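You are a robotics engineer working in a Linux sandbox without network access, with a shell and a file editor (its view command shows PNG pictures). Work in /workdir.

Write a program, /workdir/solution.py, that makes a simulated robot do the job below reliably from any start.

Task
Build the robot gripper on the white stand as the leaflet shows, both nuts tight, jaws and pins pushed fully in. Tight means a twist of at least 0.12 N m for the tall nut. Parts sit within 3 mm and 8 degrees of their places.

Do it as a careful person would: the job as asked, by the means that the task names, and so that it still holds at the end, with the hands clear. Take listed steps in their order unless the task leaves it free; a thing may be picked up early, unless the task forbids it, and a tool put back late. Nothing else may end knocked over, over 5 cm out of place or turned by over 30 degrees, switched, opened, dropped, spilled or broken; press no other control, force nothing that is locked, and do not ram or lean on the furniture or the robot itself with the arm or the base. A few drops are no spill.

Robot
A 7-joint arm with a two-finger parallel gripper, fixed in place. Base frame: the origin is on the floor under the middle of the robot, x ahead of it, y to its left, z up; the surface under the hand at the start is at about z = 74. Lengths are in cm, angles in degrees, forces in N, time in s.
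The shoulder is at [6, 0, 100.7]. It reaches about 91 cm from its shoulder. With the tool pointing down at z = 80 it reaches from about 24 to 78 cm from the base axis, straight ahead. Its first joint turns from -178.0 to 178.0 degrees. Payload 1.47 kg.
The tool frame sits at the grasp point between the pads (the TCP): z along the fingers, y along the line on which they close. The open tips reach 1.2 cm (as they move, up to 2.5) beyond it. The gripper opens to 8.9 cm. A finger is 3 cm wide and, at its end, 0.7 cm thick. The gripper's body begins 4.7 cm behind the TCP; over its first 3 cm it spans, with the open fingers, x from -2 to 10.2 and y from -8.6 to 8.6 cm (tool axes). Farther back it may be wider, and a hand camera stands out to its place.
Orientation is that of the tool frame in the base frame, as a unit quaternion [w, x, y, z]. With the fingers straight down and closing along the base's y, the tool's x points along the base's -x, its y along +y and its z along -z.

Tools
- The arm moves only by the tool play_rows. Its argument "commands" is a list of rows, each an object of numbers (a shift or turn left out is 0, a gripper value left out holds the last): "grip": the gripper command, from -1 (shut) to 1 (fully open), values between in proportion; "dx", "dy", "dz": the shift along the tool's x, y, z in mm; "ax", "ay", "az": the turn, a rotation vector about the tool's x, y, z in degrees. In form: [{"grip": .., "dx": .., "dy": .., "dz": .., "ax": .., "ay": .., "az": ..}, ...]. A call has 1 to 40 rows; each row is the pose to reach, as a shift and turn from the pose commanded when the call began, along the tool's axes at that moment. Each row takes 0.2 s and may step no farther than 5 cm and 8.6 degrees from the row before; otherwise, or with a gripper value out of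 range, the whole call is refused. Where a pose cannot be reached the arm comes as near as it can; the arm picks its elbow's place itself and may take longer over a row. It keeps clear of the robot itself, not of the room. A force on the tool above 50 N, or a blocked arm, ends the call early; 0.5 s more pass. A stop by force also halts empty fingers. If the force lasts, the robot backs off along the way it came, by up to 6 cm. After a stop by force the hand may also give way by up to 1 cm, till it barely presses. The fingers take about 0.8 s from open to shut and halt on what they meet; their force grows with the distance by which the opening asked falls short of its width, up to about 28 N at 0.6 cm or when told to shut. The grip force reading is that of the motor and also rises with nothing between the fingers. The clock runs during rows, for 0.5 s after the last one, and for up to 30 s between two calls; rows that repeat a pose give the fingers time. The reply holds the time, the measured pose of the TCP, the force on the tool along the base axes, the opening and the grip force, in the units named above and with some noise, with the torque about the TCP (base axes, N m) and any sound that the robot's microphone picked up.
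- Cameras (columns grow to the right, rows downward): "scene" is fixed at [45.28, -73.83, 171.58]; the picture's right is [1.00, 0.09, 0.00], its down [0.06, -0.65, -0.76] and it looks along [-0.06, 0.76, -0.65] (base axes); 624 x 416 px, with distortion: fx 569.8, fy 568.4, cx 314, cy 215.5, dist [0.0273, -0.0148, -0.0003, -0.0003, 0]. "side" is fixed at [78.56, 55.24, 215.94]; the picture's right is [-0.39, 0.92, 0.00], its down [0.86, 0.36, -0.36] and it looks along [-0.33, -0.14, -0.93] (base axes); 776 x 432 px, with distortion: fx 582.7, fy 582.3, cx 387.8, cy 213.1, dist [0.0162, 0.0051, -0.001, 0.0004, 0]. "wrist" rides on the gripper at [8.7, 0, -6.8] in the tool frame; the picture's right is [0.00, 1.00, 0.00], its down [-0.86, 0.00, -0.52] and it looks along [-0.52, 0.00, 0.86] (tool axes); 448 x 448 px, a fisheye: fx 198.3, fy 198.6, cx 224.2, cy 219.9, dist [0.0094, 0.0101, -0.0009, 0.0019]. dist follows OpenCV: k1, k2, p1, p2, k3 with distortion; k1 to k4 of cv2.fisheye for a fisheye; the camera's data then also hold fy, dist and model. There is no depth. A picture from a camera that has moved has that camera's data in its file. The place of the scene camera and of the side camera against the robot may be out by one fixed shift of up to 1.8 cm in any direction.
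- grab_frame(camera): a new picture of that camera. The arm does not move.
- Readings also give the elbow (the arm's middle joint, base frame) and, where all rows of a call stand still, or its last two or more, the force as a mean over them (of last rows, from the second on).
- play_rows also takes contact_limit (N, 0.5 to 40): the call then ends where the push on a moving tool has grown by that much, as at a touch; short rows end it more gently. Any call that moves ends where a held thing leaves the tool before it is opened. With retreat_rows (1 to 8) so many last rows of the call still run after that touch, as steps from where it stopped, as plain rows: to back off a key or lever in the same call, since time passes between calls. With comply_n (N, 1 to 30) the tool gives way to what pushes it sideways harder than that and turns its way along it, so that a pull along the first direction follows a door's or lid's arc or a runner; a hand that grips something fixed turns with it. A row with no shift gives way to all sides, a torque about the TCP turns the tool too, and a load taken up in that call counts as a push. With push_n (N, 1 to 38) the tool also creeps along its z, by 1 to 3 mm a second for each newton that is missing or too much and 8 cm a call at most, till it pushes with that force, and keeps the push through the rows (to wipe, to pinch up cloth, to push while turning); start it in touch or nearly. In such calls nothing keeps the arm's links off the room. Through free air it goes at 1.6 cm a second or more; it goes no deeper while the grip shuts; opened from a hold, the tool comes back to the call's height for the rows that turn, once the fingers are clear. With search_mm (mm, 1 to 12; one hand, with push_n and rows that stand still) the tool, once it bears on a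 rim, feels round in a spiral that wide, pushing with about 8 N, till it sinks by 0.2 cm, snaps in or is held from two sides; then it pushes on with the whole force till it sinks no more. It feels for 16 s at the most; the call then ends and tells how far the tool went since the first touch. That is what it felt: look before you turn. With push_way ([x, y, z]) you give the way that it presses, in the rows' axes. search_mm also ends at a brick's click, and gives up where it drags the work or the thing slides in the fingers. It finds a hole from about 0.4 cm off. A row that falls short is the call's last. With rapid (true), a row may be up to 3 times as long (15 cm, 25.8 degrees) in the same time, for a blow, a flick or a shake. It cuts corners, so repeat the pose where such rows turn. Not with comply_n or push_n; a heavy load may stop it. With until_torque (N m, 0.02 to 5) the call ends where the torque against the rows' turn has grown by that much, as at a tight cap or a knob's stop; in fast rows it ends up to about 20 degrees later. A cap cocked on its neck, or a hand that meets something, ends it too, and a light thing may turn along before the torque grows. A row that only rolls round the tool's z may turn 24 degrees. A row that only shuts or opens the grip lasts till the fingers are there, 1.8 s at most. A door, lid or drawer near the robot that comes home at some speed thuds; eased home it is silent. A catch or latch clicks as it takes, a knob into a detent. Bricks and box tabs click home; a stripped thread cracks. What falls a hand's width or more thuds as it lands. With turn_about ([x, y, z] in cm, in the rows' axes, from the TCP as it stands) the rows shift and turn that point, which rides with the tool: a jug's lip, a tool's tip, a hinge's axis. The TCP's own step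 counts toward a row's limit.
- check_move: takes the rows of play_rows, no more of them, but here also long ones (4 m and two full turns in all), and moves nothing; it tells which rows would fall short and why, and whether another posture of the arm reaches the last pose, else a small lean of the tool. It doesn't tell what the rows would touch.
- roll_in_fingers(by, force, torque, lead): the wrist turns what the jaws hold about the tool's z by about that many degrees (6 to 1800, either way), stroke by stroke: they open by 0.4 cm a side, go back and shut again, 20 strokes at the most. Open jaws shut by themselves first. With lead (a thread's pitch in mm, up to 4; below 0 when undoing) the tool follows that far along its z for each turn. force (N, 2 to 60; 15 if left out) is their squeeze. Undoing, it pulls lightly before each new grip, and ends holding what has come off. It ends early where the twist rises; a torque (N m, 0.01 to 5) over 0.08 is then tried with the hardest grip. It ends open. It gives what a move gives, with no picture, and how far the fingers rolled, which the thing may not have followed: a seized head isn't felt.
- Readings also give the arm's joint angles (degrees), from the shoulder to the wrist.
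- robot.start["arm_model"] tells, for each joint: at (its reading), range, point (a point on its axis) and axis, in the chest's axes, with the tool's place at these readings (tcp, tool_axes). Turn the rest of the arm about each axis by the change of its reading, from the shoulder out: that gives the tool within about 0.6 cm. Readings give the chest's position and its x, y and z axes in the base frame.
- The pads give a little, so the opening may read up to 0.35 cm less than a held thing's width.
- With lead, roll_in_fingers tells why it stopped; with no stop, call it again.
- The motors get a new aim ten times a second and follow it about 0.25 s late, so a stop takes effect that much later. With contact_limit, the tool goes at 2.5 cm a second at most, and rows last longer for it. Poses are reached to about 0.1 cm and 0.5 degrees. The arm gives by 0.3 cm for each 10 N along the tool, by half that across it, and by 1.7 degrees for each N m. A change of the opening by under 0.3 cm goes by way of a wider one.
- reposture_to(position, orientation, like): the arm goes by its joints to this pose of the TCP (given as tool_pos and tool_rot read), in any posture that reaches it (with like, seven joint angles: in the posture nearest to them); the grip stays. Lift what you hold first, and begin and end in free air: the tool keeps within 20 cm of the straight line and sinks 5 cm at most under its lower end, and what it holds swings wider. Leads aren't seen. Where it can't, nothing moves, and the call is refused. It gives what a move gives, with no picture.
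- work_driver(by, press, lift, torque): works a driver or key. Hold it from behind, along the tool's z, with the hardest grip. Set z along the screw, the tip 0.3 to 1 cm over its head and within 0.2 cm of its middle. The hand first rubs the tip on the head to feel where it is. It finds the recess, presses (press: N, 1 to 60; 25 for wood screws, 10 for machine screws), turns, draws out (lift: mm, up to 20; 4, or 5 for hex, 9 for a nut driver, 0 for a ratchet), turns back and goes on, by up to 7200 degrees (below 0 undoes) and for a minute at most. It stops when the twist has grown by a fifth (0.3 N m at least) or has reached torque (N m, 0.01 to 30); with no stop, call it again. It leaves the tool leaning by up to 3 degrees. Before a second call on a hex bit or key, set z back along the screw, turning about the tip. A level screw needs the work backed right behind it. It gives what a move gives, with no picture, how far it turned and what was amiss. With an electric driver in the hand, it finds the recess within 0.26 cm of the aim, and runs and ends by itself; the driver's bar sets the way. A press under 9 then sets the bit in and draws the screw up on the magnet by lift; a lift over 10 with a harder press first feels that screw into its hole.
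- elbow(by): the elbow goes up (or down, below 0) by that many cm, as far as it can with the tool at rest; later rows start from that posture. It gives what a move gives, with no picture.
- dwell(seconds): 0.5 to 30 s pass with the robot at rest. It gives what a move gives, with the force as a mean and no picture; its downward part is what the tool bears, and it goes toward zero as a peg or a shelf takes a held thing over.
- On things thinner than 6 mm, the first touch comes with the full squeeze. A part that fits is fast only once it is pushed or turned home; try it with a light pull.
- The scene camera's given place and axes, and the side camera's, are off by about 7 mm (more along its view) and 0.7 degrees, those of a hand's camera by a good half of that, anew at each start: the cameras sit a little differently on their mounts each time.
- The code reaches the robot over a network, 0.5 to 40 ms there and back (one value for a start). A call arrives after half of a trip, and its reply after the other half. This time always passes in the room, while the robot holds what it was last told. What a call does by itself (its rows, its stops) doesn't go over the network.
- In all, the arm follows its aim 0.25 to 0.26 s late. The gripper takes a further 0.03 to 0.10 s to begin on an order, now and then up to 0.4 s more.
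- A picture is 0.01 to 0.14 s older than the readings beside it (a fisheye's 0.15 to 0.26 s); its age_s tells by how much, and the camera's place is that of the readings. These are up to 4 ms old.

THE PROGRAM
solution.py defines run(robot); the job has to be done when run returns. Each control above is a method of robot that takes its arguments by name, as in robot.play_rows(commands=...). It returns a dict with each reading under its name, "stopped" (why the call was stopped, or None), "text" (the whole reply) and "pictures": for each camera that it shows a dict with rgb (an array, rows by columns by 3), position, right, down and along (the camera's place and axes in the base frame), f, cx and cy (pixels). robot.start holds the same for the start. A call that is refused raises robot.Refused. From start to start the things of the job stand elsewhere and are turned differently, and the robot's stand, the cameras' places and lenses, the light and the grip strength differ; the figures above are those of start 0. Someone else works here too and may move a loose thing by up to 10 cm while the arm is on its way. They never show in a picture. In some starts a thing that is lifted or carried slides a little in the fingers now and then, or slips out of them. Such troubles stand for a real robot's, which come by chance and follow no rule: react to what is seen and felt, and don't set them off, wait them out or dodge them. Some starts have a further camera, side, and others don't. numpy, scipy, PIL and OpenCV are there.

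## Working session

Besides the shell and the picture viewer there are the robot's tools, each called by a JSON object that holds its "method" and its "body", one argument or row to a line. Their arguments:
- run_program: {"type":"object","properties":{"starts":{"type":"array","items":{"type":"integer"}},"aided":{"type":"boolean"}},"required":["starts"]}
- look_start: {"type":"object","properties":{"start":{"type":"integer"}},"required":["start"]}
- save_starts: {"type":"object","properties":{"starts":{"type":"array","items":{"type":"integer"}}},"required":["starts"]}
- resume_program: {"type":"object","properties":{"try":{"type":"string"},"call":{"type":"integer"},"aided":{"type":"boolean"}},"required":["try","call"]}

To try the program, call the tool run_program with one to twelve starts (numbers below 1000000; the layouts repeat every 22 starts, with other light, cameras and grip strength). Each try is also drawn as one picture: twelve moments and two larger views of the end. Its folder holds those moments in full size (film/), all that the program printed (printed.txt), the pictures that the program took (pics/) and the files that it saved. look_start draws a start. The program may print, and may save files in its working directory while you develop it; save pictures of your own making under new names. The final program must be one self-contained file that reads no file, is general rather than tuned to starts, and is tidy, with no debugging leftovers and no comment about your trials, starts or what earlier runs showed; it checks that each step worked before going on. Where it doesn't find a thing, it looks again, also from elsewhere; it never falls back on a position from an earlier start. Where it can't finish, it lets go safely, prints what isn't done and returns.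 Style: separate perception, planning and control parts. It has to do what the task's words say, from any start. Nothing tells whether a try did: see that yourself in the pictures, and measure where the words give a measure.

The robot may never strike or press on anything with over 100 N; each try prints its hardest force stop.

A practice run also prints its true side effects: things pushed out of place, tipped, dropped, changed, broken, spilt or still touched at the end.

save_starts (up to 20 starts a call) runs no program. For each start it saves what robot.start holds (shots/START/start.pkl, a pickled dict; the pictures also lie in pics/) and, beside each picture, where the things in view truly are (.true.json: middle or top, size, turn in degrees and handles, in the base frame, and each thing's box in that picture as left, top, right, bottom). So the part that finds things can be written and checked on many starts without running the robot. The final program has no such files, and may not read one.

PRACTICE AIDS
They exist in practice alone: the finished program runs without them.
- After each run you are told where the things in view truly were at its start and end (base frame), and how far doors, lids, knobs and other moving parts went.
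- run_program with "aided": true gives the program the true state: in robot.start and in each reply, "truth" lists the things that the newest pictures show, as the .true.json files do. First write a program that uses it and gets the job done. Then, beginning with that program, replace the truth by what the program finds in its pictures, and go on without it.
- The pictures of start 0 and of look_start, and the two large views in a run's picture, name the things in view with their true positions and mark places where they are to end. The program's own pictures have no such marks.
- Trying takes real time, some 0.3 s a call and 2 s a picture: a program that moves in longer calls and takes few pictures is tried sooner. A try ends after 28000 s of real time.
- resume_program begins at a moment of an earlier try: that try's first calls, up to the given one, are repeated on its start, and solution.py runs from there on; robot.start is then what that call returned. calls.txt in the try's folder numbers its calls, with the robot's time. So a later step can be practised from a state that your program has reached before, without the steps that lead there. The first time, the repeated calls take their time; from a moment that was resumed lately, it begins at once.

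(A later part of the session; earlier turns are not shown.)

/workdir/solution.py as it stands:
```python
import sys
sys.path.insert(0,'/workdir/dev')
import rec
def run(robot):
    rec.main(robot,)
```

```bash
cd /workdir; ls; wc -l src/*
```

```text
build.sh
data
dev
pics
runs
shots
solution.py
src
start0
   113 src/00_head.py
   194 src/10_solids.py
   110 src/11_shapes.py
   128 src/12_kinds.py
   291 src/20_views.py
   313 src/21_locate.py
    64 src/22_bench.py
   240 src/30_kinematics.py
   234 src/31_grasps.py
   249 src/32_steps.py
   128 src/40_arm.py
   125 src/41_hand.py
   191 src/42_eyes.py
   225 src/43_builder.py
  2605 total
```

```bash
cd /workdir; cat src/43_builder.py; cat dev/rec.py; cat build.sh
```

```text
ATTEMPTS = 14
FULLY_IN = 0.2
TIGHT_TWIST = 0.125


class Builder:
    """Carries out the leaflet's steps, and checks each one by touch and by sight."""

    def __init__(self, arm, kinematics, scene):
        self.arm, self.kinematics, self.scene = arm, kinematics, scene
        self.planner = Planner(kinematics, scene)
        self.hand = Hand(arm, kinematics, scene)
        self.eyes = Eyes(self.hand)

    def attempt(self, title, action, *arguments):
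        """Repeats an action till it reports success, and tidies up after each mishap."""
        for _ in range(ATTEMPTS):
            try:
                self.free_hand()
                if action(*arguments):
                    return True
            except (Mishap, self.arm.robot.Refused) as mishap:
                print(f"{title}: {mishap}")
                note("MISHAP", str(mishap))
        return False

    def free_hand(self):
        """Puts down whatever is still in the hand."""
        hand = self.hand
        if hand.held:
            hand.check_hold()
        if hand.held:
            hold = self.planner.put_back(hand.held, hand.in_hand, hand.width)
            if not hold:
                raise Mishap(f"there is no place to put down the {hand.held.kind.name}")
            hand.set_down(hold)

    def take(self, part, hold):
        self.hand.hover(hold)
        self.eyes.confirm(part)
        self.hand.grasp(part, hold)

    def shift_aside(self, part, transfer):
        """Brings a part to a spot on the table, if that is still free."""
        spot = apply(transfer.leave.part, part.kind.solid.middle)
        if self.eyes.review(self.eyes.look_at(spot, count=2, distance=22), spot):
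            raise Mishap("something on the table has been moved")
        self.take(part, transfer.take)
        self.hand.set_down(transfer.leave)

    def clear_stand(self, part):
        """Takes a part away from the stand's side while that is still easy."""
        if part.pose is not None and self.planner.will_be_walled_in(part):
            self.eyes.locate(part)
            if transfer := self.planner.set_aside(part):
                note("plan", part.kind.name, "walled", transfer.cost, transfer.take.width)
                self.shift_aside(part, transfer)
        return True

    def work_on(self, step):
        """Makes one move toward a step. Returns whether the step is done."""
        scene, part = self.scene, self.planner.part_for(step)
        if step.is_near(part, scene):
            self.eyes.inspect(step, part)
            if not step.screwed and self.accept(step, part):
                return True
        if part.pose is None or not step.has_begun(part, scene):
            self.eyes.locate(part)
        move = self.planner.next_move(step, part)
        if move and move.part is not part:
            self.eyes.locate(move.part)
            move = self.planner.next_move(step, part)
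        if not move:
            raise Mishap(f"the hand has no room at the {part.kind.name}")
        note("plan", move.part.kind.name, move.final, move.transfer.cost, move.transfer.take.width, angle_between(move.transfer.take.tool[:3, 2], -Z), angle_between(move.transfer.leave.tool[:3, 2], -Z))
        if not move.final:
            self.shift_aside(move.part, move.transfer)
            return False
        self.fit(step, part, move.transfer)
        self.eyes.inspect(step, part)
        if not self.accept(step, part):
            raise Mishap("the part does not sit in its place")
        return True

    def fit(self, step, part, transfer):
        """Takes a part, puts it in its place and lets go."""
        hand, hold, way = self.hand, transfer.leave, step.way_in(self.scene)
        stand_off = shift(-(step.travel + STAND_OFF) * way)
        begun = step.has_begun(part, self.scene)
        self.take(part, transfer.take)
        if not begun:
            hand.carry_to(stand_off @ hand.aim(hold))
            self.eyes.follow_held()
        for spiral in (3, 5):
            short = self.insert(step, hand.aim(hold), spiral, 0.15 if begun else 0.35)
            if short < min(0.65 * step.travel, 1.0):
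                break
            hand.go(shift(short * way) @ stand_off @ self.arm.pose, step=0.5)
            self.eyes.follow_held()
        else:
            raise Mishap("the part does not go in")
        if step.screwed:
            self.screw_down(step, hold)
        hand.release(hold.opening)

    def insert(self, step, goal, spiral, tolerance):
        """Guides the held part in, feeling for the way in a spiral where it catches, and pushes it
        home. Returns how far the tool stays short of its goal."""
        arm, way = self.arm, step.way_in(self.scene)

        def remaining():
            return (goal[:3, 3] - arm.measured[:3, 3]) @ way

        stages = (step.travel + 0.6, 0.5), (step.travel - 0.4, 0.15), (-0.2 if step.push else 0, 0.4)
        for short, pace in stages:
            if short < remaining() and arm.move(shift(-short * way) @ goal, step=pace, contact_limit=5):
                break
        note("in", arm.reading["stopped"] is not None, remaining(), arm.reading["ft_force"])
        if step.push and remaining() < 0.6:
            arm.press(way, step.push)
            note("push", remaining(), arm.reading["ft_force"], arm.reading.get("heard"))
        before = np.inf
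        while tolerance < remaining() < before - 0.25:
            before = remaining()
            arm.press(way, max(step.push, 8), search_mm=spiral)
            note("search", remaining(), arm.reading["ft_force"], arm.reading.get("heard"), (arm.reading["stopped"] or "")[17:50])
        return remaining()

    def screw_down(self, step, hold):
        """Turns the nut down by its head, with the fingertips clear of the guide, till it is tight."""
        arm, hand = self.arm, self.hand
        nut, seat = hand.held, step.seat_in(self.scene)
        height = np.clip((arm.measured @ hand.in_hand - seat)[2, 3], 0, step.drop)
        nut.pose, hand.held = shift(height * Z) @ seat, None
        arm.set_gap(hold.opening)
        seated = seat[:3, 3] + (1.8 + tip_reach(hold.width)) * Z
        hand.go(shift(seated + height * Z - arm.pose[:3, 3]) @ arm.pose)
        for _ in range(6):
            resists = arm.roll(by=1800, force=28, torque=0.15, lead=1.0)
            note("roll", arm.reading["fingers rolled"], arm.reading["stopped"], arm.measured[:3, 3] - seated)
            if (resists or arm.pose[2, 3] < seated[2] - 0.1) and self.tighten(hold) >= TIGHT_TWIST:
                return
            hand.go(raised(arm.pose, seated[2]))
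        hand.release(hold.opening)
        raise Mishap("the nut does not come tight")

    def tighten(self, hold):
        """One slow stroke with the hardest grip. Returns the twist that the nut stands."""
        arm = self.arm
        if arm.joints[6] > 0:
            self.hand.go(arm.pose @ turn(-60 * Z))
        idle = arm.twist()
        arm.set_gap(0)
        arm.follow(line(arm.pose, arm.pose @ turn(60 * Z), 1.0, 4.0))
        note("stroke", np.array(arm.reading["torque"]) @ arm.pose[:3, 2], arm.reading["ft_force"], arm.reading["grip_force"], arm.gap)
        twist = idle - arm.twist()
        note("twist", twist, idle)
        arm.set_gap(hold.opening)
        return twist

    def accept(self, step, part):
        """Counts a step as done if its part has been seen in its place."""
        if part.pose is None or not step.is_seated(part, self.scene):
            return False
        part.pose = step.squared(part.pose, self.scene)
        self.scene.fitted[step.title] = part
        return True

    def stands_out(self, step):
        """Whether a fitted jaw or pin is not fully in."""
        part = self.scene.fitted.get(step.title)
        return bool(step.tail and part and step.misfit(part, self.scene)[0] > FULLY_IN)

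    def push_home(self, steps):
        """Pushes fitted jaws or pins against their stops with the shut fingers, and looks at them."""
        for step in steps:
            touch, way = step.pushing_pose(self.kinematics, self.scene), step.way_in(self.scene)
            part = self.scene.fitted[step.title]
            behind = shift(-(max(step.misfit(part, self.scene)[0], 0) + 1.0) * way) @ touch
            self.hand.fly_to(behind, gap=0)
            self.arm.move(shift(0.5 * way) @ touch, step=0.15, contact_limit=4)
            self.arm.press(way, 10)
            note("home", step.title, (self.arm.measured[:3, 3] - touch[:3, 3]) @ way, self.arm.reading["ft_force"])
            self.hand.go(shift(-1.0 * way) @ self.arm.pose, step=0.5)
        self.eyes.follow_fitted(self.eyes.look_at(part.middle, slant=step.slant))
        return not any(map(self.stands_out, steps))

    def undone(self):
        return [step for step in STEPS if step.title not in self.scene.fitted or self.stands_out(step)]

    def build(self):
        """Goes through the steps in their order, and stops at one that cannot be done."""
        note("STEP", -1, "surveyed")
        for part in self.scene.loose():
            self.attempt("clearing the stand", self.clear_stand, part)
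        for _ in range(2 * len(STEPS)):
            step = self.undone()[0]
            note("STEP", STEPS.index(step), step.title)
            work = (self.push_home, [step]) if self.stands_out(step) else (self.work_on, step)
            if not self.attempt(step.title, *work):
                return
            if not self.undone():
                note("STEP", 17, "home")
                self.attempt("last push", self.push_home, [step for step in STEPS if step.tail])
                self.attempt("last look", self.eyes.audit)
            if not self.undone():
                return

    def stand_clear(self):
        self.hand.fly_to(waiting_pose(self.scene.stand), OPEN_GAP)
        return True


def run(robot):
    stand, _ = find_stand_roughly([View(picture) for picture in robot.start["pictures"].values()])
    scene = Scene(stand, stand @ shift(0, 18, TABLE_IN_STAND))
    builder = Builder(Arm(robot), Kinematics(robot.start), scene)
    note("BUILDER", builder=builder)
    try:
        if builder.attempt("survey", builder.eyes.survey):
            builder.build()
    finally:
        builder.attempt("standing clear", builder.stand_clear)
        undone = [step.title for step in builder.undone()]
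        print("Not done: " + ", ".join(undone) if undone else "The gripper is built.")
"""development harness: logs notes/calls, saves builder state before each step"""
import os;os.environ['OPENBLAS_NUM_THREADS']='1'
import lib,pickle,time,resource,numpy as np,cv2,copy
np.set_printoptions(precision=2,suppress=True,linewidth=200)
from lib import *
NAME={'adapter plate':'adapter','flat gasket':'gasket','gripper housing':'housing','return spring':'spring','gripper piston':'piston','piston sensor':'sensor','jaw guide':'guide','base jaw':'jaw','gripper finger':'finger','locking pin':'pin','finger pad':'pad','tall nut':'nut'}
def slim(v):
    d={k:x for k,x in v.__dict__.items() if k not in('tones','colour_bins','edge_distances')}
    for k in('rgb','usable'):d[k]=cv2.imencode('.png',d[k])[1]
    return d
def fat(d):
    v=View.__new__(View);v.__dict__.update(d)
    for k in('rgb','usable'):setattr(v,k,cv2.imdecode(d[k],-1))
    return v
def state(b):
    s=b.scene;return dict(stand=s.stand,leaflet=s.leaflet,poses=[p.pose for p in s.parts],fitted={k:s.parts.index(p) for k,p in s.fitted.items()},E=b.arm.camera_error,grey=b.arm.grey,pose=b.arm.pose)
def scene_of(d):
    s=Scene(d['stand'],d['leaflet'])
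    for p,T in zip(s.parts,d['poses']):p.pose=T
    s.fitted={k:s.parts[i] for k,i in d['fitted'].items()};return s
def notes(run):
    import glob
    f=open(glob.glob(f'/workdir/runs/{run}')[0]+'/notes.pkl','rb');out=[]
    while True:
        try:out.append(pickle.load(f))
        except Exception:return out
class Rec:
    def __init__(s,r):s.r=r;s.start=r.start;s.Refused=r.Refused;s.n=0;s.clock=0;s.truth=r.start.get('truth');s.f=open('rec.txt','w')
    def __getattr__(s,k):
        def call(**kw):
            a={x:(len(y) if x=='commands' else np.round(y,2).tolist() if isinstance(y,list) else y) for x,y in kw.items()}
            try:r=getattr(s.r,k)(**kw)
            except s.Refused as e:print('REFUSED',k,a,e,file=s.f,flush=True);raise
            s.n+=1;s.clock=r.get('clock',s.clock)
            if k=='grab_frame':s.truth=r.get('truth')
            print(s.n,k,a,'=>',r.get('stopped') or '',' | '.join(l for l in r['text'].split('\n') if not l.startswith(('chest','elbow','joints allow','truth')))[:900] if k!='grab_frame' else '',file=s.f,flush=True)
            return r
        return call
def main(robot,resume=None,first=0,last=99):
    R=Rec(robot);log=open('log.txt','w');nf=open('notes.pkl','wb');st=int(os.getcwd().split('start')[-1].split('_')[0]);B=[];cnt=[0]
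    class Done(BaseException):pass
    def note(tag,*a,views=None,things=(),builder=None,**kw):
        if builder:B.append(builder);return
        if tag=='STEP':kw['kin']=B[0].kinematics;a+=(resource.getrusage(0).ru_maxrss//1000,)
        t=' '.join(f'{x:.2f}' if isinstance(x,(float,np.floating)) else str(x).strip() for x in a)
        for k,T in things:
            c=[x for x in R.truth or () if NAME.get(x['name'])==k];m=apply(T,KINDS[k].solid.middle)
            if c:
                x=min(c,key=lambda x:np.linalg.norm(x['centre']-m));t+=f" TRUE{x['centre']-m} tilt {x['tilt']}/{angle_between(T[:3,2],Z):.0f}"
        print(f'#{cnt[0]} c{R.n} t{R.clock:.0f} cpu{time.process_time():.0f}',tag,t,file=log,flush=True);cnt[0]+=1
        pickle.dump(dict(tag=tag,a=a,n=R.n,views=[slim(v) for v in views or ()],things=things,truth=R.truth,state=state(B[0]) if B else None,**kw),nf);nf.flush()
        if tag=='STEP' and a[0]>=last:raise Done
    lib.note=note;lib.print=lambda *a:None
    try:
        if resume:
            d=[n for n in notes(f'{resume}_start{st}') if n['tag']=='STEP' and n['a'][0]==first][0];R.n=d['n'];K=d['kin'];d=d['state']
            b=Builder(Arm(R),K,scene_of(d));b.arm.camera_error,b.arm.grey,b.arm.pose=d['E'],d['grey'],d['pose'];B.append(b);b.build();b.stand_clear()
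        else:lib.run(R)
        B[0].arm.picture()
    except Done:pass
    except Exception:
        import traceback;print('CRASH',traceback.format_exc(),file=log,flush=True)
    note('END',[s.title for s in B[0].undone()][:2])
#!/bin/bash
# concatenates src/*.py into dev/lib.py; "final" writes solution.py without note(...) lines; "dev [args]" writes the logging stub
cd /workdir; python3 - "$1" "$2" <<'P'
import glob,sys,re
s='\n\n\n'.join(open(f).read().strip('\n') for f in sorted(glob.glob('src/*.py')))+'\n'
open('dev/lib.py','w').write(s)
f=''.join(l for l in s.splitlines(True) if not re.search(r'\bnote\(',l))
open('dev/final.py','w').write(f)
if sys.argv[1]=='final': open('solution.py','w').write(f)
if sys.argv[1]=='dev': open('solution.py','w').write(f"import sys\nsys.path.insert(0,'/workdir/dev')\nimport rec\ndef run(robot):\n    rec.main(robot,{sys.argv[2]})\n")
P
```

```bash
cd /workdir; cat src/40_arm.py src/41_hand.py
```

```text
# ======================================================================================
# Control
# ======================================================================================

GAPS = (0.0, 0.82, 2.19, 4.48, 6.7, 8.9)
GRIP_COMMANDS = (-1.0, -0.8, -0.5, 0.0, 0.5, 1.0)
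MOST_ROWS = 24
ROW_TURN = 7.0


class Mishap(Exception):
    """Something did not go as planned; the step can be tried again."""


def pose_in(reading):
    w, x, y, z = reading["tool_rot"]
    return shift(reading["tool_pos"]) @ turn(Rotation.from_quat([x, y, z, w]).as_rotvec(degrees=True))


class Arm:
    """The robot's controls in terms of poses in the base frame."""

    def __init__(self, robot):
        self.robot, self.reading = robot, robot.start
        self.pose = pose_in(robot.start)       # as last commanded
        self.camera_error = np.eye(4)
        self.grey = None
        self.felt_slip = False

    @property
    def measured(self):
        return pose_in(self.reading)

    @property
    def joints(self):
        return np.array(self.reading["joint angles"])

    @property
    def gap(self):
        return self.reading["finger_gap"]

    def command(self, control, **arguments):
        """Calls one of the robot's controls. Returns why it was stopped, if it was."""
        self.reading = control(**arguments)
        if "left the tool" in (self.reading["stopped"] or ""):
            self.pose, self.felt_slip = self.measured, True
            raise Mishap("the part has slipped out of the fingers")
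        return self.reading["stopped"]

    def play(self, poses, gap=None, **options):
        """Runs through poses in one call. Returns whether it was stopped on the way."""
        rows = []
        for pose in inverse(self.pose) @ poses:
            values = np.r_[10 * pose[:3, 3], rotation_vector(pose)].tolist()
            rows.append(dict(zip(("dx", "dy", "dz", "ax", "ay", "az"), values)))
        if gap is not None:
            rows[0]["grip"] = float(np.interp(gap, GAPS, GRIP_COMMANDS))
        stopped = self.command(self.robot.play_rows, commands=rows, **options)
        way = np.vstack([self.pose[None], line(self.pose, poses[-1], 0.01, 0.1)])
        distances, angles = separation(self.measured, way)
        nearest = (distances + 0.05 * angles).argmin() if stopped else -1
        gave_way = "push_n" in options or distances[nearest] > 0.4 or angles[nearest] > 3
        self.pose = self.measured if gave_way else way[nearest]
        return bool(stopped)

    def follow(self, poses, **options):
        """Runs through any number of poses. Returns whether it was stopped."""
        return any(self.play(np.array(poses[first:first + MOST_ROWS]), **options)
                   for first in range(0, len(poses), MOST_ROWS))

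    def move(self, target, step=3.0, **options):
        """Goes straight to a pose. Returns whether it was stopped."""
        return self.follow(line(self.pose, target, step, ROW_TURN), **options)

    def is_at(self, pose):
        distance, angle = separation(self.measured, pose)
        return distance < 0.5 and angle < 3

    def set_gap(self, gap):
        self.play(self.pose[None], gap)

    def press(self, way, force, rows=5, **options):
        """Creeps along a direction till it pushes with a force."""
        self.play(np.array([self.pose] * rows), push_n=force,
                  push_way=(way @ self.pose[:3, :3]).tolist(), **options)

    def swing_to(self, target, joints):
        """Goes by the joints to a pose, with the elbow on top or, if the robot's own body is in
        the way of that, to either side. Returns whether the robot found a way."""
        x, y, z, w = Rotation.from_matrix(target[:3, :3]).as_quat()
        for aside in (0, 30, 55, 80, -30, -55):
            like = joints + aside * np.sign(joints[0]) * np.array([-1, 0, 1, 0, 0, 0, 0])
            try:
                stopped = self.command(self.robot.reposture_to, position=target[:3, 3].tolist(),
                                       orientation=[w, x, y, z], like=like.tolist())
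            except self.robot.Refused:
                continue
            self.pose = self.measured if stopped else target
            if stopped:
                raise Mishap(stopped)
            return True
        return False

    def roll(self, **options):
        """Turns what is between the fingers, stroke by stroke. Returns whether the twist rose."""
        stopped = self.command(self.robot.roll_in_fingers, **options)
        self.pose = self.measured
        return bool(stopped)

    def rest(self, seconds):
        self.command(self.robot.dwell, seconds=seconds)

    def twist(self):
        """The torque on the tool about its z, as a mean of some readings."""
        torques = []
        for _ in range(8):
            self.rest(0.5)
            torques.append(self.reading["torque"])
        note("torques", np.array(torques) @ self.pose[:3, 2])
        return np.mean(torques, axis=0) @ self.pose[:3, 2]

    def picture(self):
        """A view from the hand's camera, once the arm has come to rest."""
        self.rest(0.5)
        view = View(self.robot.grab_frame(camera="wrist")["pictures"]["wrist"])
        view.ride_on_hand(self.reading["tool_pos"], self.gap, self.camera_error)
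        view.grey = self.grey
        return view
class Hand:
    """Moves the hand among the things on the table, and takes and leaves parts."""

    def __init__(self, arm, kinematics, scene):
        self.arm, self.kinematics, self.scene = arm, kinematics, scene
        self.held = None          # the part between the fingers
        self.in_hand = None       # its pose in the tool frame
        self.width = None         # the opening at which it is held

    def go(self, target, **options):
        if self.arm.move(target, **options):
            raise Mishap(self.arm.reading["stopped"])

    def fly_to(self, target, gap=None, detour=True):
        """Goes up, over and down to a pose; a new opening is set before the way down."""
        arm, obstacles = self.arm, Obstacles(self.scene)
        points = self._points(arm.gap, arm.gap if gap is None else gap)
        height = flight_height(self.kinematics, obstacles, arm.pose, target, points)
        if height is None:
            if not detour:
                raise Mishap("there is no free way for the arm")
            self.fly_to(waiting_pose(self.scene.stand), detour=False)
            self.fly_to(target, gap, detour=False)
            return
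        for height in height + np.array([0, 2, 5, 9]):
            joints, strain = self.kinematics.postures(raised(target, height))
            if np.isinf(strain):
                break
            over, posture = raised(target, height), joints
            if arm.pose[2, 3] < height - 0.1:
                self.go(raised(arm.pose, height))
            if joint_path_is_free(self.kinematics, obstacles, arm.joints, posture, points):
                break
        self._swing(over, posture)
        if gap is not None and abs(gap - arm.gap) > 0.1:
            arm.set_gap(gap)
        if over[2, 3] > target[2, 3] + 0.01:
            self.go(target)

    def carry_to(self, target):
        """Brings the held part to a pose slowly and low, so that it cannot fall far."""
        arm = self.arm
        lifted = shift(CARRY_MARGIN * Z) @ arm.pose
        path = carrying_path(self.kinematics, self.scene, lifted, target, self._points(arm.gap))
        rows = list(line(arm.pose, lifted, 0.7, ROW_TURN))
        for pose in () if path is None else path:
            rows.extend(line(rows[-1], pose, 2.0, ROW_TURN))
        if arm.follow(rows):
            raise Mishap(arm.reading["stopped"])
        if path is not None and arm.is_at(path[-1]):
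            self.go(target, step=1.5)
        else:
            note("nocarry", path is None, arm.joints)
            self.fly_to(target)

    def _points(self, *gaps):
        """Points of the hand at some openings, and of what it holds, in the tool frame."""
        points = [hand_points(gap, 3.0) for gap in set(map(round, gaps))]
        if self.held:
            points.append(apply(self.in_hand, self.held.kind.solid.points[:100]))
        return np.vstack(points)

    def _swing(self, target, posture):
        arm, kinematics = self.arm, self.kinematics
        stops = joint_stops(kinematics, arm.joints, posture)
        for pose, joints in zip([*kinematics.tool_poses(np.array(stops))[:-1], target], stops):
            if not arm.swing_to(pose, joints):
                note("straight", self.arm.joints, joints)
                rows = [arm.pose]
                for between in (*kinematics.tool_poses(np.linspace(arm.joints, joints, 6)[1:-1]), pose):
                    rows.extend(line(rows[-1], between, 3.0, ROW_TURN))
                if arm.follow(rows):
                    raise Mishap(arm.reading["stopped"])
        if not arm.is_at(target):
            raise Mishap("the arm does not reach its aim")

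    def hover(self, hold):
        self.fly_to(hold.tool @ shift(-BACK_OFF * Z), hold.opening)

    def grasp(self, part, hold):
        """Comes along the fingers to a part and shuts them on it."""
        arm = self.arm
        part.misses += (hold.tool,)
        arm.move(hold.tool, step=0.5, contact_limit=5)
        if separation(arm.pose, hold.tool)[0] > 0.25:
            note("met", separation(arm.pose, hold.tool)[0], arm.reading["ft_force"])
            self.go(hold.tool @ shift(-BACK_OFF * Z))
            raise Mishap("the fingers met something on their way to the part")
        arm.set_gap(0)
        note("shut", arm.gap, hold.width, (inverse(hold.tool) @ arm.measured)[:3, 3], arm.reading["ft_force"])
        if not -0.45 < arm.gap - hold.width < 0.15:
            self.release(hold.opening)
            raise Mishap("the fingers did not close on the part")
        self.held, self.width, self.in_hand = part, arm.gap, inverse(hold.tool) @ hold.part
        self.in_hand[[0, 2], 3] = (inverse(arm.measured) @ hold.part)[[0, 2], 3]
        part.misses, part.doubts, arm.felt_slip = (), 0, False
        part.lose()

    def check_hold(self):
        """Feels whether the part is still between the fingers; if not, it counts as missing."""
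        arm = self.arm
        arm.rest(1.0)
        if arm.felt_slip or arm.gap < 0.15:
            self.held.pose = arm.measured @ self.in_hand
            self.held.lose()
            self.held = None
            if arm.gap > 0.15:
                arm.set_gap(arm.gap + 0.6)

    def release(self, opening):
        """Lets go and draws back along the fingers."""
        if self.held:
            self.held.pose, self.held = self.arm.measured @ self.in_hand, None
        if abs(opening - self.arm.gap) > 0.1:
            self.arm.set_gap(opening)
        self.go(self.arm.pose @ shift(-BACK_OFF * Z), step=1.2)

    def aim(self, hold):
        """The pose of the tool that brings the held part to where a hold has it."""
        return hold.part @ inverse(self.in_hand)

    def set_down(self, hold):
        self.carry_to(shift(CARRY_MARGIN * Z) @ self.aim(hold))
        self.arm.move(shift(-0.3 * Z) @ self.aim(hold), step=0.25, contact_limit=2.5)
        self.release(hold.opening)
```

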